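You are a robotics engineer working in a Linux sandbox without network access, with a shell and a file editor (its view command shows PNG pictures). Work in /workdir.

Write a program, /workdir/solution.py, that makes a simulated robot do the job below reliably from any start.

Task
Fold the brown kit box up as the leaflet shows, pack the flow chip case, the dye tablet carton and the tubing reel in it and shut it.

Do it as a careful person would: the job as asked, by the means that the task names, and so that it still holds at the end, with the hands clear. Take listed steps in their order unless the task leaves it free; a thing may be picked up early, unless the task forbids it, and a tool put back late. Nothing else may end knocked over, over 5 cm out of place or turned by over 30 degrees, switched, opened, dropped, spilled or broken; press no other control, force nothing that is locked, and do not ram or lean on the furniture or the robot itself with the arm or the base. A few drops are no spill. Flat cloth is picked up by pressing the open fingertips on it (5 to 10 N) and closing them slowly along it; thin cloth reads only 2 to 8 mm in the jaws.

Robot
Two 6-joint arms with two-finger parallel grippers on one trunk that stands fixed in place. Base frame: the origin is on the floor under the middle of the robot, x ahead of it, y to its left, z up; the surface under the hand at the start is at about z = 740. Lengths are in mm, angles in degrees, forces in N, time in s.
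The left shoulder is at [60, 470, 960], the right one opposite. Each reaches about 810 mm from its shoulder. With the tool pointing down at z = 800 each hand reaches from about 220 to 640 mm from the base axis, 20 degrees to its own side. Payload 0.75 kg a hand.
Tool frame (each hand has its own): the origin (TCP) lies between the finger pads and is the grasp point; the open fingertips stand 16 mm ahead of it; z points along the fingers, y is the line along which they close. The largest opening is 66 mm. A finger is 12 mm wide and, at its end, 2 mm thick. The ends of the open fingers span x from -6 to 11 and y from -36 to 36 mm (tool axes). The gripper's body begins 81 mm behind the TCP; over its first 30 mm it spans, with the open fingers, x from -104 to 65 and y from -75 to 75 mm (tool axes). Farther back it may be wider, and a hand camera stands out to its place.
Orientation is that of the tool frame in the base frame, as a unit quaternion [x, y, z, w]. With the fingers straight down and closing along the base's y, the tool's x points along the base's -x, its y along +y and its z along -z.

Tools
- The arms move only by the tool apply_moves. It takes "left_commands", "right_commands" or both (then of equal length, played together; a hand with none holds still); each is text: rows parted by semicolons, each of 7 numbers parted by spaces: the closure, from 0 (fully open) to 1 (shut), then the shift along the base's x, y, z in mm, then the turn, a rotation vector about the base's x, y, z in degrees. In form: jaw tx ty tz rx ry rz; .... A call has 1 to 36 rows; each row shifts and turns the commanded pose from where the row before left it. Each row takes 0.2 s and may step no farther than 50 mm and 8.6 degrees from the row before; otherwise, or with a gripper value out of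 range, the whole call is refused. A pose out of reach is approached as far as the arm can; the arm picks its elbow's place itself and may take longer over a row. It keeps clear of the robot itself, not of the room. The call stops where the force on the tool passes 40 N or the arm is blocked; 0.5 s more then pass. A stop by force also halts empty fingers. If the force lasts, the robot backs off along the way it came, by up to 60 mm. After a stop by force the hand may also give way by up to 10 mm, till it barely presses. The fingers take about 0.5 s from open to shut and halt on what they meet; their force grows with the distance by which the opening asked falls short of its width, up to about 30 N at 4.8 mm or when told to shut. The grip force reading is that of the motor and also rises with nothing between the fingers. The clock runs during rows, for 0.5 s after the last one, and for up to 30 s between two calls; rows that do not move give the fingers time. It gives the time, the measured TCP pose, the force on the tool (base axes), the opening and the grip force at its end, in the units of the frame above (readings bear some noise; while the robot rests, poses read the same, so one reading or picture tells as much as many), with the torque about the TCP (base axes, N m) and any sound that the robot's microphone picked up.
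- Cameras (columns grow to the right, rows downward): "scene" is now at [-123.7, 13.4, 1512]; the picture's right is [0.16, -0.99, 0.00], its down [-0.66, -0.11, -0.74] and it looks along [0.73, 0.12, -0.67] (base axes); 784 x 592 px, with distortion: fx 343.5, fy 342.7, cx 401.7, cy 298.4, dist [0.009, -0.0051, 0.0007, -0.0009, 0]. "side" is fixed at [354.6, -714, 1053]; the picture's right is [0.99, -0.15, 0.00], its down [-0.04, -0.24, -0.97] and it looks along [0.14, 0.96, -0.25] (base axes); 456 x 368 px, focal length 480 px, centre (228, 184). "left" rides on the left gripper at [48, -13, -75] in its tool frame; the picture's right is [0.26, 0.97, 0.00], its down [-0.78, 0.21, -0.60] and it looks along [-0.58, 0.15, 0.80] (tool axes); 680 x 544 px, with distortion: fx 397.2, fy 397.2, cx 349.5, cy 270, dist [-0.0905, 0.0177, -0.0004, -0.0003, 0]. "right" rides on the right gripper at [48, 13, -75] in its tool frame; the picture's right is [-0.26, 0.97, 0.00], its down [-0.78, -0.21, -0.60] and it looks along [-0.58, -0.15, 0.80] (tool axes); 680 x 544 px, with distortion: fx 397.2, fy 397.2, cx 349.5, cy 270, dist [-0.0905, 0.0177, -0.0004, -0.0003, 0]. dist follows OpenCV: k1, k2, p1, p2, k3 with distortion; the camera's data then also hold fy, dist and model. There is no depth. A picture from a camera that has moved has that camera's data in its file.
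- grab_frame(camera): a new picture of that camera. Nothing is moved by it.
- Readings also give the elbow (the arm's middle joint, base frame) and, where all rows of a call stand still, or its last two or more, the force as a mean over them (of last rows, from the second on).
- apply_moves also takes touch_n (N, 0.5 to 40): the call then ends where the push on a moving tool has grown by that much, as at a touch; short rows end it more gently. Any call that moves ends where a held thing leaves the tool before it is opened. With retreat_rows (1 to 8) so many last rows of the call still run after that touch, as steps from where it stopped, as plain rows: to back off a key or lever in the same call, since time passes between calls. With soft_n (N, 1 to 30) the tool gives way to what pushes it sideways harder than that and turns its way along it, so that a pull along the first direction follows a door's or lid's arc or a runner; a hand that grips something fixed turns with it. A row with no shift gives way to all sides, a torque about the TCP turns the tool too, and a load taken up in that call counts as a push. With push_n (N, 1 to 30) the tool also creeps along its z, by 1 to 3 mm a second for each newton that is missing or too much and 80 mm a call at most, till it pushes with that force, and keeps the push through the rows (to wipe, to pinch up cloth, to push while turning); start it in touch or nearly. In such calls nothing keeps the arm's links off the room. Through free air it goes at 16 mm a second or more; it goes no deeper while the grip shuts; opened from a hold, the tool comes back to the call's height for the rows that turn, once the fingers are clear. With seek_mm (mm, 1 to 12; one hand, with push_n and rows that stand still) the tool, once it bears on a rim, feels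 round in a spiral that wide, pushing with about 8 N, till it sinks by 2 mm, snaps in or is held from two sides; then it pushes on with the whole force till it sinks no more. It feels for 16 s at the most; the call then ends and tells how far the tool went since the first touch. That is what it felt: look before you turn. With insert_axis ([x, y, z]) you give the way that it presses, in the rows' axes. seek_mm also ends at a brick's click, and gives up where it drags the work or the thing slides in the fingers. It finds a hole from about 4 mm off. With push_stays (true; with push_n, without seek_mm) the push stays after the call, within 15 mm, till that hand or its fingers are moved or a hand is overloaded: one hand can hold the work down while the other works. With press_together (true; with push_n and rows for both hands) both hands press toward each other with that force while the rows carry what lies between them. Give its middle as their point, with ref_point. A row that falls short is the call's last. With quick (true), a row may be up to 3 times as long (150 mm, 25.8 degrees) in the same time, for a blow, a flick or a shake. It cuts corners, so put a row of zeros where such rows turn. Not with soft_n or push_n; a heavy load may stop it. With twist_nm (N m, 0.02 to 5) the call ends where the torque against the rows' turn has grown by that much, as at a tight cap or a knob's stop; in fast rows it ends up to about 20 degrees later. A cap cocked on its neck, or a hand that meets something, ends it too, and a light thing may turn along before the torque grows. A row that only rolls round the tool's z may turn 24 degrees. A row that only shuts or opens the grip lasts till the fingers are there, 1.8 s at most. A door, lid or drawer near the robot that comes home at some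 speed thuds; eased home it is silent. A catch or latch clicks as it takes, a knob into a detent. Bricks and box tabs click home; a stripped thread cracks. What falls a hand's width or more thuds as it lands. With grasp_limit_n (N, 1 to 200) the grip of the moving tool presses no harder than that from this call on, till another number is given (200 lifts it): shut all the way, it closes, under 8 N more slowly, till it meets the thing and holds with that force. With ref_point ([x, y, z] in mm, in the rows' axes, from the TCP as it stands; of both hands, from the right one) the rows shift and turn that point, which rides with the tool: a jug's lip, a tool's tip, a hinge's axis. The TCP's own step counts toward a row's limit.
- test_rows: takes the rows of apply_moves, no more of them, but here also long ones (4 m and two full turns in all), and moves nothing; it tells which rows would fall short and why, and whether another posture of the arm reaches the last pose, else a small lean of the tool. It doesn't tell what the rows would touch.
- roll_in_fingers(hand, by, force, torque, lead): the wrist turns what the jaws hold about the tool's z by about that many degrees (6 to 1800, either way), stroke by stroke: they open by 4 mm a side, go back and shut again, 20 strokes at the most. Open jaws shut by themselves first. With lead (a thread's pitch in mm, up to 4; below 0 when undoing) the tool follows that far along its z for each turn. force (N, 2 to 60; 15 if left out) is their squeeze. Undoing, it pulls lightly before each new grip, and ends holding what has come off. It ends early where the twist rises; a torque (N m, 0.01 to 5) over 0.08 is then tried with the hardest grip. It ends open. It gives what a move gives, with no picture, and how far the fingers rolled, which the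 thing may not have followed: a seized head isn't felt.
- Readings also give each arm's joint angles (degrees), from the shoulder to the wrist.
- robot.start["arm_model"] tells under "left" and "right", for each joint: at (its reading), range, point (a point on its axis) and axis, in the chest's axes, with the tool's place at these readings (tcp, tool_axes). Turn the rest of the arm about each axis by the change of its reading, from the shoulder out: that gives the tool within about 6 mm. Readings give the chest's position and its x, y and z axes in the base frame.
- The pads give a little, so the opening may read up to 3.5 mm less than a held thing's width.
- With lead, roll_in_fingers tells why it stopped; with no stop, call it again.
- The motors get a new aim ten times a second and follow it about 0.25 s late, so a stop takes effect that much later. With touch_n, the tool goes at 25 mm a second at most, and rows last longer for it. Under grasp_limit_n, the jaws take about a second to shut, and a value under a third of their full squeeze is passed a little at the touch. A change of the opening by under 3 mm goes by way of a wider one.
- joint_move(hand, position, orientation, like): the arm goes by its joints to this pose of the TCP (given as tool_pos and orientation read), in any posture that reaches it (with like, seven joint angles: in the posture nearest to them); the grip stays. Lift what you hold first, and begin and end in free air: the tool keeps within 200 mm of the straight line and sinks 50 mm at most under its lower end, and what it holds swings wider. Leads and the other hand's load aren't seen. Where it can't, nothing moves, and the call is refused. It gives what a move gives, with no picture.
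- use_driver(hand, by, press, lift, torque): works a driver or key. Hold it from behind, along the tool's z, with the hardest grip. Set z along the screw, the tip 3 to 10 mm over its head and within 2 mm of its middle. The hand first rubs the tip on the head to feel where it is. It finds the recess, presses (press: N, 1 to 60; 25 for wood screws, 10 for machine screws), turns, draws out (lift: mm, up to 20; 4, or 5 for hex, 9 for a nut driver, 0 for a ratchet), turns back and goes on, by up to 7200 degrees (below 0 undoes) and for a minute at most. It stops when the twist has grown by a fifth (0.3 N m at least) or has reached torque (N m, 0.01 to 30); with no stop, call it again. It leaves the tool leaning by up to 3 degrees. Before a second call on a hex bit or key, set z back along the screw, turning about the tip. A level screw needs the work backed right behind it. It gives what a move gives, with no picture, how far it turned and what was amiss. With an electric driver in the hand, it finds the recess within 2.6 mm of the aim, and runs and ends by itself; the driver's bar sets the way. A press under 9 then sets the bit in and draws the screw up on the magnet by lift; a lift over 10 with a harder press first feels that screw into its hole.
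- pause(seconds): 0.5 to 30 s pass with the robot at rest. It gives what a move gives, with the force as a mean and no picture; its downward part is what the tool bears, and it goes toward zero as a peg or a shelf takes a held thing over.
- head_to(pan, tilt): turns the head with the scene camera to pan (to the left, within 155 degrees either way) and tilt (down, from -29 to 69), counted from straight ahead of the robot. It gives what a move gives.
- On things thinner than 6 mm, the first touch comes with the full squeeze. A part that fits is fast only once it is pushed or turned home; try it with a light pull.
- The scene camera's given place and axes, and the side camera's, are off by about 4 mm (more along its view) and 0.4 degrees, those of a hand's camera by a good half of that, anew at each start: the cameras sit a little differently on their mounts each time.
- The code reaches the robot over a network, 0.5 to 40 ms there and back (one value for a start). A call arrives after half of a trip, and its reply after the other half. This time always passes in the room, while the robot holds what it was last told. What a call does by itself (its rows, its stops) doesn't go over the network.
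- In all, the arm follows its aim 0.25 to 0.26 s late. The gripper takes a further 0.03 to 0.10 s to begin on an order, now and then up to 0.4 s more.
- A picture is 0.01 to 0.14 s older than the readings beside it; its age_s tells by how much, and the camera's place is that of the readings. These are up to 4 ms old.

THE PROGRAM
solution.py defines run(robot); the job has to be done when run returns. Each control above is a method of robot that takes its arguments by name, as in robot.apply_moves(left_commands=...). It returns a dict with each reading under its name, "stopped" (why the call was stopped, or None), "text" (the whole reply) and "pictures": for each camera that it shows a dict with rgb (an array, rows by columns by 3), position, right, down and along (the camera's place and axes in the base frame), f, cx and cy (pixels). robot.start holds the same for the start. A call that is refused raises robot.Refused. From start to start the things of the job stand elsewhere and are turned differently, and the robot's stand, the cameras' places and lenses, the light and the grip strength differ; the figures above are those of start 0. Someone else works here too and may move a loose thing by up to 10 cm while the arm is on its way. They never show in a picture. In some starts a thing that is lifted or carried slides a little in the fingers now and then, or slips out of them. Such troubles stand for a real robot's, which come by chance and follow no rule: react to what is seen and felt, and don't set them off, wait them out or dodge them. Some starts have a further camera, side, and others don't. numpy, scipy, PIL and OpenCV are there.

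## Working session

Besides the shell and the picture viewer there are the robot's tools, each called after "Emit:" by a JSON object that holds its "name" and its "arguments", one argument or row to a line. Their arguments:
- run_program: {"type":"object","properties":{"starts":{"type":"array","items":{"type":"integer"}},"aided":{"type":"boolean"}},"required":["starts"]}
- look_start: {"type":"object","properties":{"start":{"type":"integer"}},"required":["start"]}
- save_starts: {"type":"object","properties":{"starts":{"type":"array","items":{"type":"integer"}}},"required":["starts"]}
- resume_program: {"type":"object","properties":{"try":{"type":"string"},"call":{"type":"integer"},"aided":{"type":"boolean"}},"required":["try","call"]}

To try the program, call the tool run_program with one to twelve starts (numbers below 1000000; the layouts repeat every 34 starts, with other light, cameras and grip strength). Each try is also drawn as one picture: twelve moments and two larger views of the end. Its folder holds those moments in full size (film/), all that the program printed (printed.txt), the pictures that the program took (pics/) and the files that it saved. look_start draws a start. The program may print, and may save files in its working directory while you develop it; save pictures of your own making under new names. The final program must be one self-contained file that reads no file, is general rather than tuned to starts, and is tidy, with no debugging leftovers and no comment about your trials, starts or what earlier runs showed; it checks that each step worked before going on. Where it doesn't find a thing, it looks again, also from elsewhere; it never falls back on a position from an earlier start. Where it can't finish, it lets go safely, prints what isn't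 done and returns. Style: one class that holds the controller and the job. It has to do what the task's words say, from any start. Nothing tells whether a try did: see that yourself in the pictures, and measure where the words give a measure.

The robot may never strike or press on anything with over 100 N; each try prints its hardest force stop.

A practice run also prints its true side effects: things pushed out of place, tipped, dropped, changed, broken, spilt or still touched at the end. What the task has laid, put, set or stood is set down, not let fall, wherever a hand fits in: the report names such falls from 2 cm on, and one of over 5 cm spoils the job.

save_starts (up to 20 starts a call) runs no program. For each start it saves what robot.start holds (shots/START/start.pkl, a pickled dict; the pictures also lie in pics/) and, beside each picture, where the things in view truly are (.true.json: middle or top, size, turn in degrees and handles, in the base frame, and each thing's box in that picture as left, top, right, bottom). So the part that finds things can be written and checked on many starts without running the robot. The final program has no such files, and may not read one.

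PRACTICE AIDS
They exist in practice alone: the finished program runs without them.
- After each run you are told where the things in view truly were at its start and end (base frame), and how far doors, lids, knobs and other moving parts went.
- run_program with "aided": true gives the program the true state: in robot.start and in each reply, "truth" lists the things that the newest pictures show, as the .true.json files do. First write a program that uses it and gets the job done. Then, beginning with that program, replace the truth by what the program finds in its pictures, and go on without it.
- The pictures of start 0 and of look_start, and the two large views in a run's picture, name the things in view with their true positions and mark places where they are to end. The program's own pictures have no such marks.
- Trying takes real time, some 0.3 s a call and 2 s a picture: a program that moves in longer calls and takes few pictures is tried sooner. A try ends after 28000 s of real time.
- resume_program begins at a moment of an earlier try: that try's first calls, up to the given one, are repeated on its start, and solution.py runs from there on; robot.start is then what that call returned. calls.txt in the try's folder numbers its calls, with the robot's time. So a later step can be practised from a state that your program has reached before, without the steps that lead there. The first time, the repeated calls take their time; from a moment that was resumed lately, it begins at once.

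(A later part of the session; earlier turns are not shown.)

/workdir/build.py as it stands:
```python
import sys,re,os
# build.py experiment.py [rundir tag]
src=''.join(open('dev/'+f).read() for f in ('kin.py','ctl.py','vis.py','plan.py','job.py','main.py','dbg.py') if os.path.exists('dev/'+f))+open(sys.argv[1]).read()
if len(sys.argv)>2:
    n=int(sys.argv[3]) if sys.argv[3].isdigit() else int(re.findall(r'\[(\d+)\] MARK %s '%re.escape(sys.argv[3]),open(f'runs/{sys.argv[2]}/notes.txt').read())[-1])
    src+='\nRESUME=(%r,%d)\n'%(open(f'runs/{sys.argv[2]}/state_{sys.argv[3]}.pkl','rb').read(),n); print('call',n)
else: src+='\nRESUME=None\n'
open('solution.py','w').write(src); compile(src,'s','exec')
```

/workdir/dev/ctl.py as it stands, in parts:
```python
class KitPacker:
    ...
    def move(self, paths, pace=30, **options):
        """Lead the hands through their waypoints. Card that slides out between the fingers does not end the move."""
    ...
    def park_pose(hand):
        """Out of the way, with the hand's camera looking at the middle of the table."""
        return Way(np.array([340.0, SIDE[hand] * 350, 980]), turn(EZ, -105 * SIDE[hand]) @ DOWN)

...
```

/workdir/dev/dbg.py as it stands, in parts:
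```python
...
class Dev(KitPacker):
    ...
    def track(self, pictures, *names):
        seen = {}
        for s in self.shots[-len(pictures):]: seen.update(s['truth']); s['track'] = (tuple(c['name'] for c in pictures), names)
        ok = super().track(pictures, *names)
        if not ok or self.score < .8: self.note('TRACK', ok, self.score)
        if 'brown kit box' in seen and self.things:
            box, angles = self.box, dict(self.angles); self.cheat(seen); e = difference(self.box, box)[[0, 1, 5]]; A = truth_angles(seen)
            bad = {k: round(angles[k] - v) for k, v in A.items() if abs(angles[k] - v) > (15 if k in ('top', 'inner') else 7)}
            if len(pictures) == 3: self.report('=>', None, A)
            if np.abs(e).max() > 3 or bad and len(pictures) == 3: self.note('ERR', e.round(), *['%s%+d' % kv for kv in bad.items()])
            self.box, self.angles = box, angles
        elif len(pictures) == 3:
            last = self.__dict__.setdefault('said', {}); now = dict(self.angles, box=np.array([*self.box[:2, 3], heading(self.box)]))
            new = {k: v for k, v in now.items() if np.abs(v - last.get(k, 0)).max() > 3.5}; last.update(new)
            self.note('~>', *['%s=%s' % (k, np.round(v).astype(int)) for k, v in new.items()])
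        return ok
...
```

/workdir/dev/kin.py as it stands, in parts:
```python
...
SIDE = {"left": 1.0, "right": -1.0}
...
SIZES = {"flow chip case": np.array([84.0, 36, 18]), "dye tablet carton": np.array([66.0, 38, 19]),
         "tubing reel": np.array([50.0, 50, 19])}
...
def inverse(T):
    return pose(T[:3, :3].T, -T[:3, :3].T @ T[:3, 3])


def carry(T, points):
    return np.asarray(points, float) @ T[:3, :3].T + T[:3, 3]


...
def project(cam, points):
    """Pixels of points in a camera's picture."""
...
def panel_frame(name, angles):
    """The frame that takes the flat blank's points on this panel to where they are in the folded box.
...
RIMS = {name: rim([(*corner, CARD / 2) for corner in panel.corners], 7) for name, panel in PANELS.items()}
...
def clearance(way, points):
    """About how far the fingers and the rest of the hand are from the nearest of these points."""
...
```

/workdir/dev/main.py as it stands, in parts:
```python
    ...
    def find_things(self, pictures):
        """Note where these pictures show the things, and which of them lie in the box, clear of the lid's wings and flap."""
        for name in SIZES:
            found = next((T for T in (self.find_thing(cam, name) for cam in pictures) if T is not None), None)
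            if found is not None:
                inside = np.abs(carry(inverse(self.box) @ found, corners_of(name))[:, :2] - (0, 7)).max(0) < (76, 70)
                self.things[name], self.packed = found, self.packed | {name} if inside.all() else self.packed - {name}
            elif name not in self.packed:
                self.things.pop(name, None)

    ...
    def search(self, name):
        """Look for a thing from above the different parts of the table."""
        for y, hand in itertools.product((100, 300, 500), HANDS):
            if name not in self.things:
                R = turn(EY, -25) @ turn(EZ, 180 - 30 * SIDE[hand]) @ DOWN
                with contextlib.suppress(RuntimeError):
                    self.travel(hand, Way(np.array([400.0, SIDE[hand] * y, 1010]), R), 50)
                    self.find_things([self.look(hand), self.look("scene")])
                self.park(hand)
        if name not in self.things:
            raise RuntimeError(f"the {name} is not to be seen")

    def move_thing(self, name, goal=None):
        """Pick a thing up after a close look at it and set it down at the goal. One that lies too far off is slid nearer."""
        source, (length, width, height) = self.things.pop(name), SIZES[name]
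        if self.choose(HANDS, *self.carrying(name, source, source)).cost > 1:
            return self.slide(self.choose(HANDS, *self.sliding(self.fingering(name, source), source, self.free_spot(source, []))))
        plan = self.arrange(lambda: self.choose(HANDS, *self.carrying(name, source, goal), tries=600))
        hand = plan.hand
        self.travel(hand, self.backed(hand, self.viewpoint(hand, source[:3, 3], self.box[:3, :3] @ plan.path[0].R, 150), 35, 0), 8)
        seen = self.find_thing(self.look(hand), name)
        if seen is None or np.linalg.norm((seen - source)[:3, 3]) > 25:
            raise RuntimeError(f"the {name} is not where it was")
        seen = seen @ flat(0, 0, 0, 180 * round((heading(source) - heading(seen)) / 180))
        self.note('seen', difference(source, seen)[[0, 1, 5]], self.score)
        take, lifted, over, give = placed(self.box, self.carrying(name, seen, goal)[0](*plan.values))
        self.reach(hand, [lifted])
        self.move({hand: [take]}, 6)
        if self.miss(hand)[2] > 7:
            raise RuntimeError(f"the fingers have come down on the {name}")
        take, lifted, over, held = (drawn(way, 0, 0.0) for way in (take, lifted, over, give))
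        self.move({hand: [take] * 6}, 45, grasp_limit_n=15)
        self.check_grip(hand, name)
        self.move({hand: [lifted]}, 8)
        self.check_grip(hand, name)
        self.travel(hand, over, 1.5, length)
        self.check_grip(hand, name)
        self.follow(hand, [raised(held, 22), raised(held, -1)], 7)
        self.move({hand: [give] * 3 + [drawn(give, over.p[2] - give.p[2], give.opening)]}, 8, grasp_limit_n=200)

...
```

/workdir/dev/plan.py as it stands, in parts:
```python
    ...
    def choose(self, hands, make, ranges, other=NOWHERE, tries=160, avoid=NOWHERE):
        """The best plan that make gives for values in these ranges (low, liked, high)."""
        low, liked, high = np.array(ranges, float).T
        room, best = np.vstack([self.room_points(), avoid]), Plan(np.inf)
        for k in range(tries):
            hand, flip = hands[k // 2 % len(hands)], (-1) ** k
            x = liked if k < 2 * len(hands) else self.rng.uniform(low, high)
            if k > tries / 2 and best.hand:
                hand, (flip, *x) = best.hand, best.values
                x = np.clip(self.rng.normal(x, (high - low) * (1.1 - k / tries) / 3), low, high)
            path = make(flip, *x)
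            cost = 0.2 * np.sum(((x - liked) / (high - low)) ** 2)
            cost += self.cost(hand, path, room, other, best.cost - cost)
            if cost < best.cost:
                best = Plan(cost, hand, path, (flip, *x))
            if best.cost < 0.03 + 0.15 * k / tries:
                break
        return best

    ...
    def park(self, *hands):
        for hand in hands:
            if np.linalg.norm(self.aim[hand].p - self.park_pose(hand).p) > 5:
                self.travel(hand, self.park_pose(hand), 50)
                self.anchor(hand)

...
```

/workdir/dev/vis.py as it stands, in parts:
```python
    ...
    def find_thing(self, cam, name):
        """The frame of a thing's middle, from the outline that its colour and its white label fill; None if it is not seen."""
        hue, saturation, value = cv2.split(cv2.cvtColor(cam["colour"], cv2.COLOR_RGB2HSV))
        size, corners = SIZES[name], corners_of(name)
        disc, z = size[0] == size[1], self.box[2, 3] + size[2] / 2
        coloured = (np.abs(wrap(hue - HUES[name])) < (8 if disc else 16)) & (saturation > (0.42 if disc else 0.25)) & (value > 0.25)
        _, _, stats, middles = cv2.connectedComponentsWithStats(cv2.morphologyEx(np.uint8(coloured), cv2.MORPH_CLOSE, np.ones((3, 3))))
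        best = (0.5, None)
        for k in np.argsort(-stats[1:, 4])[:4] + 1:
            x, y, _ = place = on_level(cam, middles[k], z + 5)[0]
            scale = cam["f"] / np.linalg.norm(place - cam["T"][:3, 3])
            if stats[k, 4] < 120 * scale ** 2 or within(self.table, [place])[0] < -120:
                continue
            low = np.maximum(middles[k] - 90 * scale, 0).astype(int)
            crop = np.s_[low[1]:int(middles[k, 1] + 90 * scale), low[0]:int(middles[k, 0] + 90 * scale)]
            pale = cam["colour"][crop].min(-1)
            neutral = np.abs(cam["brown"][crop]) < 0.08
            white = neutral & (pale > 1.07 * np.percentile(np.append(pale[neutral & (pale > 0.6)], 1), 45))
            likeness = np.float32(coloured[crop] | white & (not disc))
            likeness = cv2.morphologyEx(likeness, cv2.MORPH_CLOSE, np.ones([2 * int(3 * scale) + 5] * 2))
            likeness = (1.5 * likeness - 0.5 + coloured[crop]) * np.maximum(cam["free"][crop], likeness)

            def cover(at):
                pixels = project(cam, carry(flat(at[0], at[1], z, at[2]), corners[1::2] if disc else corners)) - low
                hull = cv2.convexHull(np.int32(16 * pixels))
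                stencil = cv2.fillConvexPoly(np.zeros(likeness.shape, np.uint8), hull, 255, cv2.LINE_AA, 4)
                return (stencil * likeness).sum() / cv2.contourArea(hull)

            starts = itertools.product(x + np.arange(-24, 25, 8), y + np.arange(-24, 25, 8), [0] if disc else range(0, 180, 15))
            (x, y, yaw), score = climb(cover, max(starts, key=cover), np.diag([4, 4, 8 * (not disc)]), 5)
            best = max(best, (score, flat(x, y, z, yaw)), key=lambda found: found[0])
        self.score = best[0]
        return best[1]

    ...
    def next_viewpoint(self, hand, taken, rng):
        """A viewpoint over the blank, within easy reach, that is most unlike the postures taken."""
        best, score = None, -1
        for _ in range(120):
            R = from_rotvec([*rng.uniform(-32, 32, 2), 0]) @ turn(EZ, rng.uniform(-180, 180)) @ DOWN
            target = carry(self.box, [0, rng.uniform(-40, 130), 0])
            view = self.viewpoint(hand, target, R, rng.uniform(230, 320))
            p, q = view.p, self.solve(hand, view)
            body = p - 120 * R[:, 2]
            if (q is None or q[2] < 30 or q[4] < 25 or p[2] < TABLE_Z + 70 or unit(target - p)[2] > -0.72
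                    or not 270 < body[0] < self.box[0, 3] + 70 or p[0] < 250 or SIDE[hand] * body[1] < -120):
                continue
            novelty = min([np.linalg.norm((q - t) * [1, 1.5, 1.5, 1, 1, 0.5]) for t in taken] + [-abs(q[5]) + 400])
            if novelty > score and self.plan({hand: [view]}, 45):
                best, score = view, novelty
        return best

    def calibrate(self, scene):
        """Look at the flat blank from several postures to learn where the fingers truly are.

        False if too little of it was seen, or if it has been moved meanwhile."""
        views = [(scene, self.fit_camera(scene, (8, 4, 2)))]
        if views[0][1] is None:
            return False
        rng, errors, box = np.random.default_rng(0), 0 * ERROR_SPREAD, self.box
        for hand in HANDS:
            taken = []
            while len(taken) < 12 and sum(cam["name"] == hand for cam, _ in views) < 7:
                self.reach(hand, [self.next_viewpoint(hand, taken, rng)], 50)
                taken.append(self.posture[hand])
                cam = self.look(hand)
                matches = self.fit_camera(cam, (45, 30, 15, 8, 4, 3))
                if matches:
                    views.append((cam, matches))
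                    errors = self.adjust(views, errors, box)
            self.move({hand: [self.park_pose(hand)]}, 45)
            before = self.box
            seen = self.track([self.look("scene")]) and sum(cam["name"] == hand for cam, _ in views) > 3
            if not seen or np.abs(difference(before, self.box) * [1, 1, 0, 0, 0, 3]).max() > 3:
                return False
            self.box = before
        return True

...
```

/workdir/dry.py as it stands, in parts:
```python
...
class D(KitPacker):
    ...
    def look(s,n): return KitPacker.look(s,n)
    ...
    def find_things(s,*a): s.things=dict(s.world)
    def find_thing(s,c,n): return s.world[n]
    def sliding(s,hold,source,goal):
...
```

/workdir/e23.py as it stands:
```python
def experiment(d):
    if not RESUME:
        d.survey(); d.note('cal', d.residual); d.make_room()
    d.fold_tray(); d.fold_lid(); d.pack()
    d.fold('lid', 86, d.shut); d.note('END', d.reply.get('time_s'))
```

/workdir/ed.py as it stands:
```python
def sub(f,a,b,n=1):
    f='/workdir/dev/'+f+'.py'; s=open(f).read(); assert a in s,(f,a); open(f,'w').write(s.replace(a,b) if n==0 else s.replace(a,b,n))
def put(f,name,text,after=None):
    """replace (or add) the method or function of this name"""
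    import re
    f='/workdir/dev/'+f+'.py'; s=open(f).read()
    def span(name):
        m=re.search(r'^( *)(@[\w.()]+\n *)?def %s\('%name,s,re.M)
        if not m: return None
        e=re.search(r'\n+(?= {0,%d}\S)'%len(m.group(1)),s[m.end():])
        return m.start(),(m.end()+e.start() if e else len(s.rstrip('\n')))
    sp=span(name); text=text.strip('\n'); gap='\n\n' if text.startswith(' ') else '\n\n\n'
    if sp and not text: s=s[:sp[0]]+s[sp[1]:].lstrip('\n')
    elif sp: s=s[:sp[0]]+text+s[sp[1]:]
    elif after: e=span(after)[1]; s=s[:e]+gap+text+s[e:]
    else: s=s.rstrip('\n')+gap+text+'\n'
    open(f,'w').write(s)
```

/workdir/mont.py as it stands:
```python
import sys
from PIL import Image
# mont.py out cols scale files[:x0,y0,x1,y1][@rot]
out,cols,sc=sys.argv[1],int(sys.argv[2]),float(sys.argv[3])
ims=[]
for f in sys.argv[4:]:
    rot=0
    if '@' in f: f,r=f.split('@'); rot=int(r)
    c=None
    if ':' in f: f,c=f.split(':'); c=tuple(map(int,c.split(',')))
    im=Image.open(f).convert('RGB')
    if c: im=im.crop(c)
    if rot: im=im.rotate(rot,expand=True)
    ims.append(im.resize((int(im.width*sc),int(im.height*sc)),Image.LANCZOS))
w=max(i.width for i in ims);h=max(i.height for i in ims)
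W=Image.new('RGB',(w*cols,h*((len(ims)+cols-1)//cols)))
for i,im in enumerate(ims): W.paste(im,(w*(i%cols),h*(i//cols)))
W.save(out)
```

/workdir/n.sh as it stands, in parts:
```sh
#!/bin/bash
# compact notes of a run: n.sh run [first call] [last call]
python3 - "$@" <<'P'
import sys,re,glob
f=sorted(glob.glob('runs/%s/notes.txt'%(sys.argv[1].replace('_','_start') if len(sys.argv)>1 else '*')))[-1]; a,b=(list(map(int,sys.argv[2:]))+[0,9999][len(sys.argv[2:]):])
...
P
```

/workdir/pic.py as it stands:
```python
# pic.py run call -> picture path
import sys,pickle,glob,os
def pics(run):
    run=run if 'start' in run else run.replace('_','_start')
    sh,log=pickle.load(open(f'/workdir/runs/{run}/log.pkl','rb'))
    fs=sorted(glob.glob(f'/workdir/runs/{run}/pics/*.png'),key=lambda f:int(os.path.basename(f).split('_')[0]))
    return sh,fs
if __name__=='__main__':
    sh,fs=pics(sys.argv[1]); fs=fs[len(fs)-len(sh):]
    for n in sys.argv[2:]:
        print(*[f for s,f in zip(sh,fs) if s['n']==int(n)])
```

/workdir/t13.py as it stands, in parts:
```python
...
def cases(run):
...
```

View /tmp/m.png

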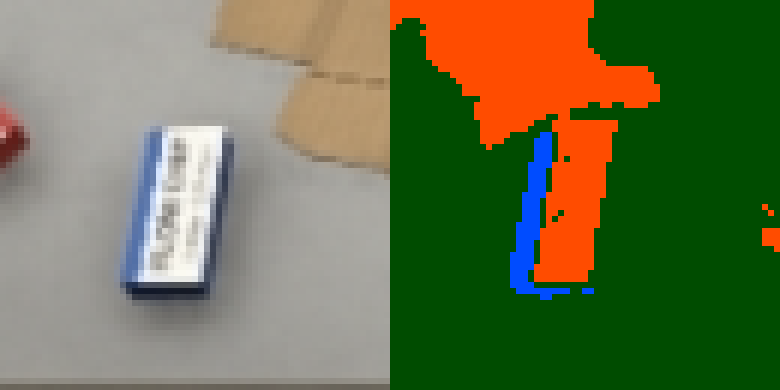

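```bash
cd /workdir && cat > p.py <<'E'
from ed import *
sub('vis','''            white = neutral & (pale > 1.07 * np.percentile(np.append(pale[neutral & (pale > 0.6)], 1), 45))
''','''            table, label = np.percentile(np.append(pale[neutral & (pale > 0.6)], 1), (45, 98.5))
            white = neutral & (pale > max(1.07 * table, 0.55 * table + 0.45 * label))
''')
sub('vis','''        self.score = best[0]
        return best[1]''','''        return best''')
sub('vis','''"""The frame of a thing's middle, from the outline that its colour and its white label fill; None if it is not seen."""''','''"""How well a thing's colour and its white label fill its outline, and the frame of its middle, or None."""''')
sub('main','''found = next((T for T in (self.find_thing(cam, name) for cam in pictures) if T is not None), None)''','''_, found = max((self.find_thing(cam, name) for cam in pictures), key=lambda seen: seen[0])''')
sub('main','''        seen = self.find_thing(self.look(hand), name)
''','''        _, seen = self.find_thing(self.look(hand), name)
''')
sub('main',"[[0, 1, 5]], self.score)","[[0, 1, 5]], _)")
sub('main',"[:3, 3]) > 25:","[:3, 3]) > 40:")
sub('vis','''            self.move({hand: [self.park_pose(hand)]}, 45)
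''','''            self.park(hand)
''')
sub('vis','''        best, score = None, -1
        for _ in range(120):''','''        best, score = self.aim[hand], -1
        for _ in range(120):''')
sub('vis','''or p[0] < 250 or SIDE[hand] * body[1] < -120):''','''or p[0] < 250 or SIDE[hand] * body[1] < -120
                    or min(clearance(view, self.leaflet)) < 40):''')
sub('dbg',"last = self.__dict__.setdefault('said', {}); now = dict(","last = self.__dict__.setdefault('said2', {}); now = dict(")
E
python3 p.py; grep -n find_thing *.py | cut -c1-140; sed -i 's/def find_thing(s,c,n): return s.world\[n\]/def find_thing(s,c,n): return 1,s.world[n]/' dry.py
cat > t15.py <<'E'
# t15.py runs: find_things on all 3-camera observations and close looks, against truth
import sys; from t13 import *
def one(c):
    run,sh,fs=c; d=D(sh[0]['state']); d.cams={s['name']:(s,f) for s,f in zip(sh,fs)}; seen={}; out=[]
    for s in sh: seen.update(s['truth'])
    if len(sh)<3 or 'brown kit box' not in seen: return []
    cams=[d.look(s['name']) for s in sh]
    for n in SIZES:
        if n not in seen: continue
        r=[d.find_thing(c,n) for c in cams]; k=int(np.argmax([x[0] for x in r]))
        e=[None if T is None else round(np.linalg.norm(T[:2,3]-seen[n]['centre'][:2])) for _,T in r]
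        out.append((run,sh[0]['n'],n[:4],e[k],e,[round(float(x[0]),2) for x in r]))
    return out
R=sum(mp.Pool(2).map(one,[c for r in sys.argv[1:] for c in list(cases(r))[::int(os.environ.get('S',1))]]),[])
bad=[r for r in R if r[3] is None or r[3]>12]; print(len(R),len(bad)); [print(*b) for b in bad[:25]]
E
OMP_NUM_THREADS=1 python3 t15.py 049_1 049_4 049_6 049_10 049_11 049_12
```

```text
dry.py:13:    def find_things(s,*a): s.things=dict(s.world)
dry.py:14:    def find_thing(s,c,n): return s.world[n]
p.py:9:sub('main','''found = next((T for T in (self.find_thing(cam, name) for cam in pictures) if T is not None), None)''','''_, found = max
p.py:10:sub('main','''        seen = self.find_thing(self.look(hand), name)
p.py:11:''','''        _, seen = self.find_thing(self.look(hand), name)
p2.py:30:put('vis','find_thing','''
p2.py:31:    def find_thing(self, cam, name):
solution.py:649:    def find_thing(self, cam, name):
solution.py:1444:    def find_things(self, pictures):
solution.py:1447:            found = next((T for T in (self.find_thing(cam, name) for cam in pictures) if T is not None), None)
solution.py:1461:                    self.find_things(pictures)
solution.py:1474:                    self.find_things([self.look(hand), self.look("scene")])
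solution.py:1487:        seen = self.find_thing(self.look(hand), name)
t11.py:18:            F=d.find_thing(cam,n)
t15.py:1:# t15.py run call: find_thing on that picture
t15.py:9:            T=d.find_thing(cam,n); print(s['n'],s['name'],n,None if T is None else (T[:3,3].round(),round(heading(T))),round(float(
36 0
```

```bash
cd /workdir && sed -i 's/F=d.find_thing(cam,n)/d.score,F=d.find_thing(cam,n)/' t11.py && (OMP_NUM_THREADS=1 timeout 400 python3 t11.py 2>&1 | tail -12 | cut -c1-200); S=3 OMP_NUM_THREADS=1 timeout 150 python3 t15.py 048_5 048_7 048_13 048_19; python3 build.py e23.py
```

```text
22 1  -5  -0  0 | leaf 700 -172 -10 0.3 |
23 1  -2  -7 -0 | leaf 648  -72  12 0.3 |
24 1   5 -14 -0 | leaf 664  104   8 0.6 | sf 17/10/0.9
25 1  10  -3  1 | leaf 596 -160  14 0.6 | ld 16/8/1.0
26 1  -7   1 -1 | leaf 644  -12  12 0.2 |
27 1 -11  -3  0 | leaf 748    0   6 0.5 | sf 12/-8/1.1
28 1 -14  -3  0 | leaf 664  -56  -6 0.5 |
29 1  -5  -4  0 | leaf 664   76  -6 0.6 |
30 1  -5   2  0 | leaf 532  -68  -6 0.8 |
31 1  -8   9 -1 | leaf 684    4 -18 0.4 | rf 28/30/0.6
32 1  -1  -4 -1 | leaf 472   44   0 0.5 |
33 1   7  -3  1 | leaf 676  -88  -6 0.5 |
72 3
048_5 881 dye  13 [13, None, None] [1.14, 0.5, 0.5]
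048_5 920 flow 68 [11, 7, 68] [1.02, 0.95, 1.72]
048_13 874 flow 79 [14, 2, 79] [1.08, 1.16, 1.67]
```

```bash
cd /workdir && python3 mont.py /tmp/m.png 3 0.6 $(python3 pic.py 048_13 874 875 876)
```

```text
(no output)
```

View /tmp/m.png

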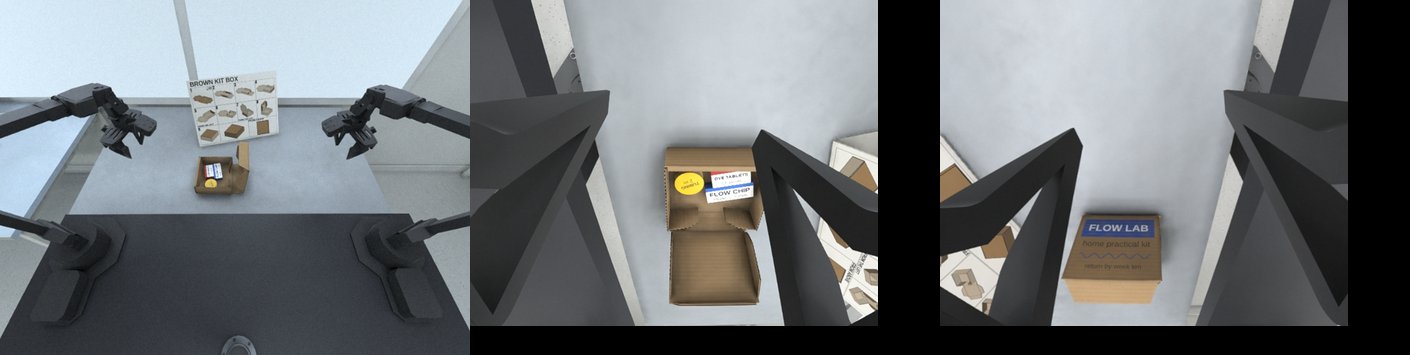

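```bash
cd /workdir && cat > p.py <<'E'
from ed import *
sub('vis','''        _, _, stats, middles = cv2''','''        lid = self.box @ panel_frame("lid", self.angles)
        if carry(inverse(lid), cam["T"][:3, 3])[2] < 0:  # the print on the lid's outside has the case's colours
            coloured &= cv2.fillPoly(np.ones(hue.shape), [np.int32(project(cam, carry(lid, RIMS["lid"])))], 0) > 0
        _, _, stats, middles = cv2''')
E
python3 p.py; S=3 OMP_NUM_THREADS=1 timeout 150 python3 t15.py 048_5 048_13; python3 build.py e23.py
```

```text
27 1
048_5 881 dye  13 [13, None, None] [1.14, 0.5, 0.5]
```

Emit:
{"name": "run_program", "arguments": {
  "starts": [3,4,9,11],
  "aided": true
}}

```text
start 3: the program ran to its end; ended at 1493 s after 641 calls; force stops 1, the hardest at 40 N; side effects: none; picture: runs/050_start3/film.png
truly, at the start (base frame, mm): brown kit box middle [450.0, 32.0, 741.0], turned 168.0 degrees; flow chip case middle [578.0, 276.0, 749.0], turned 16.0 degrees; brown kit box inside top [450.0, 30.0, 743.0], turned 168.0 degrees; dye tablet carton middle [460.0, 310.0, 749.0], turned -54.0 degrees; tubing reel middle [434.0, -351.0, 749.0], turned -164.0 degrees; brown kit box right front ear middle [366.0, 154.0, 741.0], turned to -0.0 degrees (shut 90.0, open 0.0); brown kit box right back ear middle [325.0, -46.0, 741.0], turned to 0.0 degrees (shut 90.0, open 0.0); brown kit box right lid wing middle [315.0, -147.0, 741.0], turned to 0.0 degrees (shut 90.0, open 0.0); brown kit box back wall middle [430.0, -68.0, 741.0], turned to -0.0 degrees (shut 90.0, open 0.0); brown kit box inner wall middle [482.0, 188.0, 741.0], turned to -0.0 degrees (shut 90.0, open 0.0); brown kit box wall top middle [477.0, 161.0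, 741.0], turned to -0.0 degrees (shut 90.0, open 0.0); brown kit box lid middle [410.0, -163.0, 741.0], turned to -0.0 degrees (shut 90.0, open 0.0); brown kit box front wall middle [471.0, 132.0, 741.0], turned to -0.0 degrees (shut 90.0, open 0.0); brown kit box right side middle [345.0, 54.0, 741.0], turned to -0.0 degrees (shut 90.0, open 0.0); brown kit box lid flap middle [392.0, -254.0, 741.0], turned to 0.0 degrees (shut 90.0, open 0.0); brown kit box left back ear middle [535.0, -89.0, 741.0], turned to 0.0 degrees (shut 90.0, open 0.0)
truly, at the end (base frame, mm): brown kit box middle [404.0, -84.0, 741.0], turned -179.0 degrees; flow chip case middle [543.0, 425.0, 749.0], turned 39.0 degrees; brown kit box inside top [404.0, -86.0, 743.0], turned -179.0 degrees; dye tablet carton middle [460.0, 310.0, 749.0], turned -54.0 degrees; tubing reel middle [438.0, -452.0, 749.0], turned -165.0 degrees; brown kit box lid flap middle [408.0, -240.0, 924.0], turned to 30.9 degrees (shut 90.0, open 0.0); brown kit box right lid wing middle [317.0, -214.0, 843.0], turned to 49.0 degrees (shut 90.0, open 0.0); brown kit box lid middle [407.0, -225.0, 835.0], turned to 44.5 degrees (shut 90.0, open 0.0); brown kit box left lid wing middle [497.0, -210.0, 843.0], turned to 49.2 degrees (shut 90.0, open 0.0); brown kit box right back ear middle [352.0, -157.0, 768.0], turned to 93.1 degrees (shut 90.0, open 0.0); brown kit box back wall middle [406.0, -183.0, 754.0], turned to 29.4 degrees (shut 90.0, open 0.0); brown kit box left back ear middle [459.0, -155.0, 768.0], turned to 93.5 degrees (shut 90.0, open 0.0); brown kit box right side middle [322.0, -86.0, 767.0], turned to 88.8 degrees (shut 90.0, open 0.0); brown kit box left side middle [486.0, -82.0, 767.0],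 turned to 88.8 degrees (shut 90.0, open 0.0); brown kit box wall top middle [402.0, -11.0, 793.0], turned to 81.0 degrees (shut 90.0, open 0.0); brown kit box right front ear middle [350.0, -12.0, 768.0], turned to 89.6 degrees (shut 90.0, open 0.0)
truly, parts that move: brown kit box right front ear turns from 90 (shut) to 0 (open) degrees: -0 at the start, -21.6 to 150.4 on the way, 89.6 at the end; brown kit box right back ear turns from 90 (shut) to 0 (open) degrees: 0 at the start, -21.6 to 158.9 on the way, 93.1 at the end; brown kit box right lid wing turns from 90 (shut) to 0 (open) degrees: 0 at the start, 0 to 88.6 on the way, 49 at the end; brown kit box back wall turns from 90 (shut) to 0 (open) degrees: -0 at the start, -3.4 to 62.5 on the way, 29.4 at the end; brown kit box inner wall turns from 90 (shut) to 0 (open) degrees: -0 at the start, -0 to 108.7 on the way, 98.1 at the end; brown kit box wall top turns from 90 (shut) to 0 (open) degrees: -0 at the start, -0 to 97.1 on the way, 81 at the end; brown kit box lid turns from 90 (shut) to 0 (open) degrees: -0 at the start, -0 to 89.9 on the way, 44.5 at the end; brown kit box front wall turns from 90 (shut) to 0 (open) degrees: -0 at the start, -0.2 to 92.3 on the way, 89.5 at the end
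Setback: a move ended early: stopped in row 2 (left hand): the force on the tool passed its limit at 40 N (the readings are from after the stop); the commanded pose is now the measured one
Setback: the hands have no room
Setback: the hands have no room
Setback: the hands have no room
Setback: the hands have no room
Setback: the hands have no room
Setback: the hands have no room
EXCEPTION

start 4: the program ran to its end; ended at 1249 s after 583 calls; force stops 4, the hardest at 41 N; side effects: none; picture: runs/050_start4/film.png
truly, at the start (base frame, mm): brown kit box middle [340.0, 18.0, 741.0], turned 19.0 degrees; flow chip case middle [450.0, 328.0, 749.0], turned -151.0 degrees; brown kit box inside top [340.0, 19.0, 743.0], turned 19.0 degrees; dye tablet carton middle [303.0, 400.0, 749.0], turned -50.0 degrees; tubing reel middle [484.0, -228.0, 749.0], turned -80.0 degrees; brown kit box right lid wing middle [366.0, 240.0, 741.0], turned to 0.0 degrees (shut 90.0, open 0.0); brown kit box right back ear middle [409.0, 149.0, 741.0], turned to 0.0 degrees (shut 90.0, open 0.0); brown kit box left side middle [239.0, -17.0, 741.0], turned to 0.0 degrees (shut 90.0, open 0.0); brown kit box lid flap middle [246.0, 294.0, 741.0], turned to 0.0 degrees (shut 90.0, open 0.0); brown kit box left front ear middle [272.0, -114.0, 741.0], turned to -0.0 degrees (shut 90.0, open 0.0); brown kit box lid middle [276.0, 206.0, 741.0], turned to -0.0 degrees (shut 90.0, open 0.0); brown kit box front wall middle [373.0, -79.0, 741.0], turned to -0.0 degrees (shut 90.0, open 0.0); brown kit box wall top middle [383.0, -106.0, 741.0], turned to -0.0 degrees (shut 90.0, open 0.0); brown kit box left back ear middle [206.0, 79.0, 741.0], turned to 0.0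 degrees (shut 90.0, open 0.0); brown kit box inner wall middle [392.0, -133.0, 741.0], turned to -0.0 degrees (shut 90.0, open 0.0); brown kit box back wall middle [307.0, 114.0, 741.0], turned to -0.0 degrees (shut 90.0, open 0.0)
truly, at the end (base frame, mm): brown kit box middle [410.0, -5.0, 742.0], turned 6.0 degrees; flow chip case middle [453.0, 437.0, 749.0], turned -146.0 degrees; brown kit box inside top [410.0, -3.0, 743.0], turned 6.0 degrees; dye tablet carton middle [321.0, 483.0, 749.0], turned 60.0 degrees; tubing reel middle [478.0, -343.0, 749.0], turned -80.0 degrees; brown kit box lid flap middle [379.0, 276.0, 793.0], turned to 0.9 degrees (shut 90.0, open 0.0); brown kit box lid middle [388.0, 189.0, 764.0], turned to 18.4 degrees (shut 90.0, open 0.0); brown kit box left lid wing middle [292.0, 182.0, 765.0], turned to 0.3 degrees (shut 90.0, open 0.0); brown kit box right lid wing middle [484.0, 203.0, 765.0], turned to 0.2 degrees (shut 90.0, open 0.0); brown kit box wall top middle [422.0, -111.0, 786.0], turned to 47.8 degrees (shut 90.0, open 0.0); brown kit box inner wall middle [419.0, -89.0, 801.0], turned to 50.6 degrees (shut 90.0, open 0.0); brown kit box left front ear middle [363.0, -84.0, 770.0], turned to 89.0 degrees (shut 90.0, open 0.0); brown kit box left back ear middle [310.0, 86.0, 766.0], turned to -9.3 degrees (shut 90.0, open 0.0); brown kit box front wall middle [420.0, -97.0, 762.0], turned to 52.7 degrees (shut 90.0, open 0.0); brown kit box right back ear middle [484.0, 105.0, 767.0], turned to -0.8 degrees (shut 90.0, open 0.0); brown kit box back wall middle [399.0, 97.0, 742.0], turned to -0.1 degrees (shut 90.0, open 0.0)
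truly, parts that move: brown kit box right lid wing turns from 90 (shut) to 0 (open) degrees: 0 at the start, 0 to 0.3 on the way, 0.2 at the end; brown kit box right back ear turns from 90 (shut) to 0 (open) degrees: 0 at the start, -8.7 to 0.1 on the way, -0.8 at the end; brown kit box left side turns from 90 (shut) to 0 (open) degrees: 0 at the start, 0 to 144.5 on the way, 83.1 at the end; brown kit box lid flap turns from 90 (shut) to 0 (open) degrees: 0 at the start, 0 to 5 on the way, 0.9 at the end; brown kit box left front ear turns from 90 (shut) to 0 (open) degrees: -0 at the start, -23 to 151.6 on the way, 89 at the end; brown kit box lid turns from 90 (shut) to 0 (open) degrees: -0 at the start, -0.1 to 69.5 on the way, 18.4 at the end; brown kit box front wall turns from 90 (shut) to 0 (open) degrees: -0 at the start, -0.3 to 93.4 on the way, 52.7 at the end; brown kit box wall top turns from 90 (shut) to 0 (open) degrees: -0 at the start, -0.1 to 87.2 on the way, 47.8 at the end
Setback: a move ended early: stopped in row 2 (right hand): the force on the tool passed its limit at 40 N (the readings are from after the stop); the commanded pose is now the measured one
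Setback: a move ended early: stopped in row 2 (right hand): the force on the tool passed its limit at 41 N (the readings are from after the stop); the commanded pose is now the measured one
Setback: a move ended early: stopped in row 2 (right hand): the force on the tool passed its limit at 40 N (the readings are from after the stop); the commanded pose is now the measured one
Setback: a move ended early: stopped in row 2 (right hand): the force on the tool passed its limit at 40 N (the readings are from after the stop); the commanded pose is now the measured one
EXCEPTION

start 9: the program ran to its end; ended at 1203 s after 561 calls; force stops 5, the hardest at 40 N; side effects: none; picture: runs/050_start9/film.png
truly, at the start (base frame, mm): brown kit box middle [470.0, 89.0, 741.0], turned 152.0 degrees; flow chip case middle [391.0, 271.0, 749.0], turned 21.0 degrees; brown kit box inside top [469.0, 87.0, 743.0], turned 152.0 degrees; dye tablet carton middle [374.0, 359.0, 749.0], turned -31.0 degrees; tubing reel middle [521.0, -333.0, 749.0], turned 34.0 degrees; brown kit box right front ear middle [424.0, 230.0, 741.0], turned to -0.0 degrees (shut 90.0, open 0.0); brown kit box right side middle [375.0, 140.0, 741.0], turned to -0.0 degrees (shut 90.0, open 0.0); brown kit box lid middle [375.0, -86.0, 741.0], turned to -0.0 degrees (shut 90.0, open 0.0); brown kit box right lid wing middle [289.0, -43.0, 741.0], turned to 0.0 degrees (shut 90.0, open 0.0); brown kit box back wall middle [421.0, -1.0, 741.0], turned to -0.0 degrees (shut 90.0, open 0.0); brown kit box right back ear middle [327.0, 50.0, 741.0], turned to 0.0 degrees (shut 90.0, open 0.0); brown kit box front wall middle [518.0, 179.0, 741.0], turned to -0.0 degrees (shut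 90.0, open 0.0); brown kit box wall top middle [532.0, 204.0, 741.0], turned to -0.0 degrees (shut 90.0, open 0.0); brown kit box inner wall middle [546.0, 229.0, 741.0], turned to -0.0 degrees (shut 90.0, open 0.0); brown kit box lid flap middle [331.0, -168.0, 741.0], turned to 0.0 degrees (shut 90.0, open 0.0); brown kit box left lid wing middle [458.0, -135.0, 741.0], turned to 0.0 degrees (shut 90.0, open 0.0)
truly, at the end (base frame, mm): brown kit box middle [442.0, 8.0, 741.0], turned 167.0 degrees; flow chip case middle [519.0, 343.0, 749.0], turned 101.0 degrees; brown kit box inside top [441.0, 7.0, 743.0], turned 167.0 degrees; dye tablet carton middle [374.0, 359.0, 749.0], turned -31.0 degrees; tubing reel middle [524.0, -439.0, 749.0], turned 34.0 degrees; brown kit box lid flap middle [377.0, -268.0, 792.0], turned to 0.8 degrees (shut 90.0, open 0.0); brown kit box lid middle [397.0, -182.0, 763.0], turned to 17.7 degrees (shut 90.0, open 0.0); brown kit box right lid wing middle [302.0, -163.0, 764.0], turned to 0.3 degrees (shut 90.0, open 0.0); brown kit box left lid wing middle [490.0, -207.0, 764.0], turned to 0.4 degrees (shut 90.0, open 0.0); brown kit box inner wall middle [467.0, 115.0, 814.0], turned to 2.6 degrees (shut 90.0, open 0.0); brown kit box wall top middle [467.0, 114.0, 785.0], turned to 33.6 degrees (shut 90.0, open 0.0); brown kit box right front ear middle [405.0, 93.0, 770.0], turned to 88.9 degrees (shut 90.0, open 0.0); brown kit box right back ear middle [336.0, -71.0, 767.0], turned to -0.7 degrees (shut 90.0, open 0.0); brown kit box left back ear middle [502.0, -110.0, 767.0], turned to -0.9 degrees (shut 90.0, open 0.0); brown kit box front wall middle [463.0, 98.0, 762.0], turned to 51.8 degrees (shut 90.0, open 0.0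); brown kit box back wall middle [418.0, -91.0, 741.0], turned to -0.0 degrees (shut 90.0, open 0.0)
truly, parts that move: brown kit box right front ear turns from 90 (shut) to 0 (open) degrees: -0 at the start, -14.6 to 151.2 on the way, 88.9 at the end; brown kit box right side turns from 90 (shut) to 0 (open) degrees: -0 at the start, -0 to 141.6 on the way, 83 at the end; brown kit box lid turns from 90 (shut) to 0 (open) degrees: -0 at the start, -0 to 69.7 on the way, 17.7 at the end; brown kit box right lid wing turns from 90 (shut) to 0 (open) degrees: 0 at the start, 0 to 0.5 on the way, 0.3 at the end; brown kit box back wall turns from 90 (shut) to 0 (open) degrees: -0 at the start, -3.1 to 0.2 on the way, -0 at the end; brown kit box right back ear turns from 90 (shut) to 0 (open) degrees: 0 at the start, -14.6 to 0.1 on the way, -0.7 at the end; brown kit box front wall turns from 90 (shut) to 0 (open) degrees: -0 at the start, -0.3 to 94.1 on the way, 51.8 at the end; brown kit box wall top turns from 90 (shut) to 0 (open) degrees: -0 at the start, -0.1 to 64.5 on the way, 33.6 at the end
Setback: a move ended early: stopped in row 2 (left hand): the force on the tool passed its limit at 40 N (the readings are from after the stop); the commanded pose is now the measured one
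Setback: a move ended early: stopped in row 2 (left hand): the force on the tool passed its limit at 40 N (the readings are from after the stop); the commanded pose is now the measured one
Setback: a move ended early: stopped in row 2 (left hand): the force on the tool passed its limit at 40 N (the readings are from after the stop); the commanded pose is now the measured one
Setback: a move ended early: stopped in row 2 (left hand): the force on the tool passed its limit at 40 N (the readings are from after the stop); the commanded pose is now the measured one
Setback: a move ended early: stopped in row 2 (left hand): the force on the tool passed its limit at 40 N (the readings are from after the stop); the commanded pose is now the measured one
EXCEPTION

start 11: the program ran to its end; ended at 1192 s after 551 calls; force stops 5, the hardest at 43 N; side effects: none; picture: runs/050_start11/film.png
truly, at the start (base frame, mm): brown kit box middle [476.0, 87.0, 741.0], turned 168.0 degrees; flow chip case middle [333.0, 276.0, 749.0], turned 2.0 degrees; brown kit box inside top [475.0, 85.0, 743.0], turned 168.0 degrees; dye tablet carton middle [384.0, 395.0, 749.0], turned -130.0 degrees; tubing reel middle [431.0, -352.0, 749.0], turned 50.0 degrees; brown kit box right front ear middle [391.0, 209.0, 741.0], turned to -0.0 degrees (shut 90.0, open 0.0); brown kit box right side middle [371.0, 108.0, 741.0], turned to -0.0 degrees (shut 90.0, open 0.0); brown kit box front wall middle [496.0, 187.0, 741.0], turned to -0.0 degrees (shut 90.0, open 0.0); brown kit box wall top middle [502.0, 215.0, 741.0], turned to -0.0 degrees (shut 90.0, open 0.0); brown kit box inner wall middle [508.0, 243.0, 741.0], turned to -0.0 degrees (shut 90.0, open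 0.0); brown kit box right lid wing middle [341.0, -92.0, 741.0], turned to 0.0 degrees (shut 90.0, open 0.0); brown kit box right back ear middle [350.0, 9.0, 741.0], turned to 0.0 degrees (shut 90.0, open 0.0); brown kit box lid middle [436.0, -108.0, 741.0], turned to 0.0 degrees (shut 90.0, open 0.0); brown kit box lid flap middle [417.0, -199.0, 741.0], turned to 0.0 degrees (shut 90.0, open 0.0); brown kit box left front ear middle [601.0, 166.0, 741.0], turned to -0.0 degrees (shut 90.0, open 0.0); brown kit box back wall middle [455.0, -13.0, 741.0], turned to -0.0 degrees (shut 90.0, open 0.0)
truly, at the end (base frame, mm): brown kit box middle [438.0, 29.0, 742.0], turned 170.0 degrees; flow chip case middle [508.0, 343.0, 749.0], turned 4.0 degrees; brown kit box inside top [437.0, 27.0, 743.0], turned 170.0 degrees; dye tablet carton middle [384.0, 395.0, 749.0], turned -130.0 degrees; tubing reel middle [424.0, -437.0, 749.0], turned 50.0 degrees; brown kit box lid flap middle [390.0, -251.0, 794.0], turned to 0.9 degrees (shut 90.0, open 0.0); brown kit box lid middle [405.0, -164.0, 764.0], turned to 18.4 degrees (shut 90.0, open 0.0); brown kit box inner wall middle [456.0, 135.0, 814.0], turned to 3.6 degrees (shut 90.0, open 0.0); brown kit box right lid wing middle [309.0, -151.0, 765.0], turned to 0.3 degrees (shut 90.0, open 0.0); brown kit box left lid wing middle [499.0, -183.0, 765.0], turned to 0.2 degrees (shut 90.0, open 0.0); brown kit box wall top middle [456.0, 135.0, 785.0], turned to 36.0 degrees (shut 90.0, open 0.0); brown kit box right front ear middle [396.0, 110.0, 770.0], turned to 89.2 degrees (shut 90.0, open 0.0); brown kit box front wall middle [453.0, 120.0, 762.0], turned to 51.8 degrees (shut 90.0, open 0.0); brown kit box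 right back ear middle [334.0, -57.0, 767.0], turned to -7.2 degrees (shut 90.0, open 0.0); brown kit box left back ear middle [504.0, -86.0, 767.0], turned to -0.7 degrees (shut 90.0, open 0.0); brown kit box left front ear middle [505.0, 92.0, 771.0], turned to 88.1 degrees (shut 90.0, open 0.0)
truly, parts that move: brown kit box right front ear turns from 90 (shut) to 0 (open) degrees: -0 at the start, -19.7 to 151.8 on the way, 89.2 at the end; brown kit box right side turns from 90 (shut) to 0 (open) degrees: -0 at the start, -0 to 143.3 on the way, 84.6 at the end; brown kit box front wall turns from 90 (shut) to 0 (open) degrees: -0 at the start, -0.2 to 93.2 on the way, 51.8 at the end; brown kit box wall top turns from 90 (shut) to 0 (open) degrees: -0 at the start, -0.1 to 67.3 on the way, 36 at the end; brown kit box inner wall turns from 90 (shut) to 0 (open) degrees: -0 at the start, -0 to 14.2 on the way, 3.6 at the end; brown kit box right lid wing turns from 90 (shut) to 0 (open) degrees: 0 at the start, 0 to 0.4 on the way, 0.3 at the end; brown kit box right back ear turns from 90 (shut) to 0 (open) degrees: 0 at the start, -19.7 to 0.1 on the way, -7.2 at the end; brown kit box lid turns from 90 (shut) to 0 (open) degrees: 0 at the start, 0 to 70.2 on the way, 18.4 at the end
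Setback: a move ended early: out of reach
Setback: a move ended early: stopped in row 2 (left hand): the force on the tool passed its limit at 42 N (the readings are from after the stop); the commanded pose is now the measured one
Setback: a move ended early: stopped in row 2 (left hand): the force on the tool passed its limit at 40 N (the readings are from after the stop); the commanded pose is now the measured one
Setback: a move ended early: stopped in row 2 (left hand): the force on the tool passed its limit at 43 N (the readings are from after the stop); the commanded pose is now the measured one
Setback: a move ended early: stopped in row 2 (left hand): the force on the tool passed its limit at 40 N (the readings are from after the stop); the commanded pose is now the measured one
Setback: a move ended early: stopped in row 2 (left hand): the force on the tool passed its limit at 40 N (the readings are from after the stop); the commanded pose is now the measured one
EXCEPTION
```

```bash
cd /workdir && ./n.sh 050_9 | cut -c1-700
```

```text
 ~> box=[475 88 151]; cal 0.23; station [425 60] 180.00;
42 move_thing flow chip case: plan left 0.04 [-1 -7 47 76]; seen [-1.43 0.16 -3.5 ] 1.2255685; => box=[470 89 741 152 0] dye=[374 359 749 -31 0] flo=[519 343 749 101 0] tub=[521 -333 749 34 0];
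59 move_thing tubing reel: plan right 0.00 [-1 0 0 0]; seen [2.02 -4.87 0 ] 2.0217063; => tub=[524 -439 749 34 0];
76 slide_box: slide left 0.11 [1 0 -150 0 0 0]; => box=[428 65 742 173 0]; => ;
90 slide_box: slide left 0.05 [1 0 -150 0 0 0]; => box=[422 64 742 177 0]; => ;
104 cock_lid 70: plan right 0.08 [1 0 20 0 45]; slipped 5.00; pried lid=5 e[1 0 -2] F[-1 -1 -2] o 45; peak flap=3 lid=70 e[0 0 0] F[3 3 0] o 45; => lid=33;
146 start_side side-: shift inf [0 35 0] 0.37; slide left 0.06 [1 0 -150 0 0 0]; => box=[425 94 742 178 0] lid=30; plan left 0.37 [1 52 15 42]; forked back=-3 box=[419 91 771 179 12] lid=15 side-=72 e[-6 -5 3] F[-6 2 -1] o 5; => back=-1 box=[418 94 742 179 0] lid=21 side-=35;
180 fold_side side- 146: plan left 0.20 [1 23 0 30 40]; peak bear-=-4 fear-=-4 side-=136 e[-4 0 3] F[-6 1 3] o 42; => fear-=-1 side-=81;
217 start_side side+: plan left 0.05 [1 -31 17 6]; stop stopped in row 34 (left hand):; stop stopped in row 3 (left hand): ; stop stopped in row 1 (left hand): ; stop stopped in row 1 (left hand): ; forked bear-=-1 box=[427 90 766 178 11] lid=12 side+=80 e[-2 2 2] F[3 -2 2] o 4; => box=[427 93 743 178 0] side+=42;
251 fold_side side+ 146: plan right 0.14 [-1 18 21 23 38]; peak bear+=-15 fear+=-15 side+=142 e[3 -1 0] F[7 6 7] o 40; => fear+=-1 side+=84;
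288 fold_ear fear+ 150: plan left 0.72 [1 43 23 -15 -40]; peak bear+=-1 fear+=151 e[0 0 0] F[-2 1 -1] o 0; => fear+=89;
321 fold_ear fear- 150: shift 1.74 [-28 -70 0] 0.25; slide left 0.08 [1 0 -150 0 0 0]; => box=[404 35 742 177 0] lid=19; plan left 0.59 [-1 45 33 -0 34]; peak fear-=149 side-=85 e[-1 0 0] F[2 -2 0] o 0; => fear-=88 side-=81;
365 raise_front: plan left 0.10 [-1 0 20 0 42]; slipped 15.00; pried box=[404 38 741 177 0] e[0 1 -1] F[-2 1 -2] o 43; up fear-=90 front=90 inner=6 top=7 e[-2 0 1] F[2 -3 0] o 43; => fear-=88 front=44 inner=1 top=1;
407 roll_over: plan left 0.72 [-1 2 20 5]; 100 fear+=106 fear-=107 front=92 inner=10 top=61 e[0 0 4] F[3 -1 16] o 32; SETBACK a move ended early: stopped in row 2 (left hand): the force on the tool passed its limit at 40 N (the readings are from after the stop); the commanded pose is now; => box=[407 36 742 176 0] fear+=89 fear-=88 front=52 inner=1 top=32; ERR [1 0 0] inner+29 top-30;
440 roll_over: plan left 0.74 [-1 -10 20 8]; 100 fear+=104 fear-=100 front=92 inner=6 top=54 e[1 -6 4] F[14 -9 21] o 31; SETBACK a move ended early: stopped in row 2 (left hand): the force on the tool passed its limit at 40 N (the readings are from after the stop); the commanded pose is now; => box=[416 29 742 174 0] fear+=89 fear-=88 front=52 inner=1 top=34; ERR [1 1 -0] inner+29 top-30;
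470 roll_over: plan left 0.69 [1 10 17 16]; 100 fear+=102 fear-=100 front=92 inner=8 top=56 e[1 -4 4] F[11 -7 20] o 30; SETBACK a move ended early: stopped in row 2 (left hand): the force on the tool passed its limit at 40 N (the readings are from after the stop); the commanded pose is now; => box=[425 23 742 172 0] fear+=89 fear-=88 front=52 inner=2 top=34; ERR [0 1 -0] inner+27 top-30;
500 roll_over: plan left 0.68 [1 -6 16 20]; 100 fear+=103 fear-=100 front=92 inner=8 top=55 e[0 -6 4] F[12 -7 18] o 30; SETBACK a move ended early: stopped in row 2 (left hand): the force on the tool passed its limit at 40 N (the readings are from after the stop); the commanded pose is now; => box=[437 15 741 168 0] fear+=89 front=52 inner=2 top=34; ERR [-0 1 -0] inner+25 top-29;
531 roll_over: plan left 0.70 [-1 20 20 11]; 100 fear+=103 front=92 inner=8 top=56 e[0 -4 4] F[11 -7 19] o 30; SETBACK a move ended early: stopped in row 2 (left hand): the force on the tool passed its limit at 40 N (the readings are from after the stop); the commanded pose is now; => box=[442 8 741 167 0] fear+=89 front=52 inner=3 top=34; ERR [1 1 0] inner+26 top-29; EXC RuntimeError('the front panel does not stay folded') [('fold', 1558), ('fold_tray', 1619)];
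```

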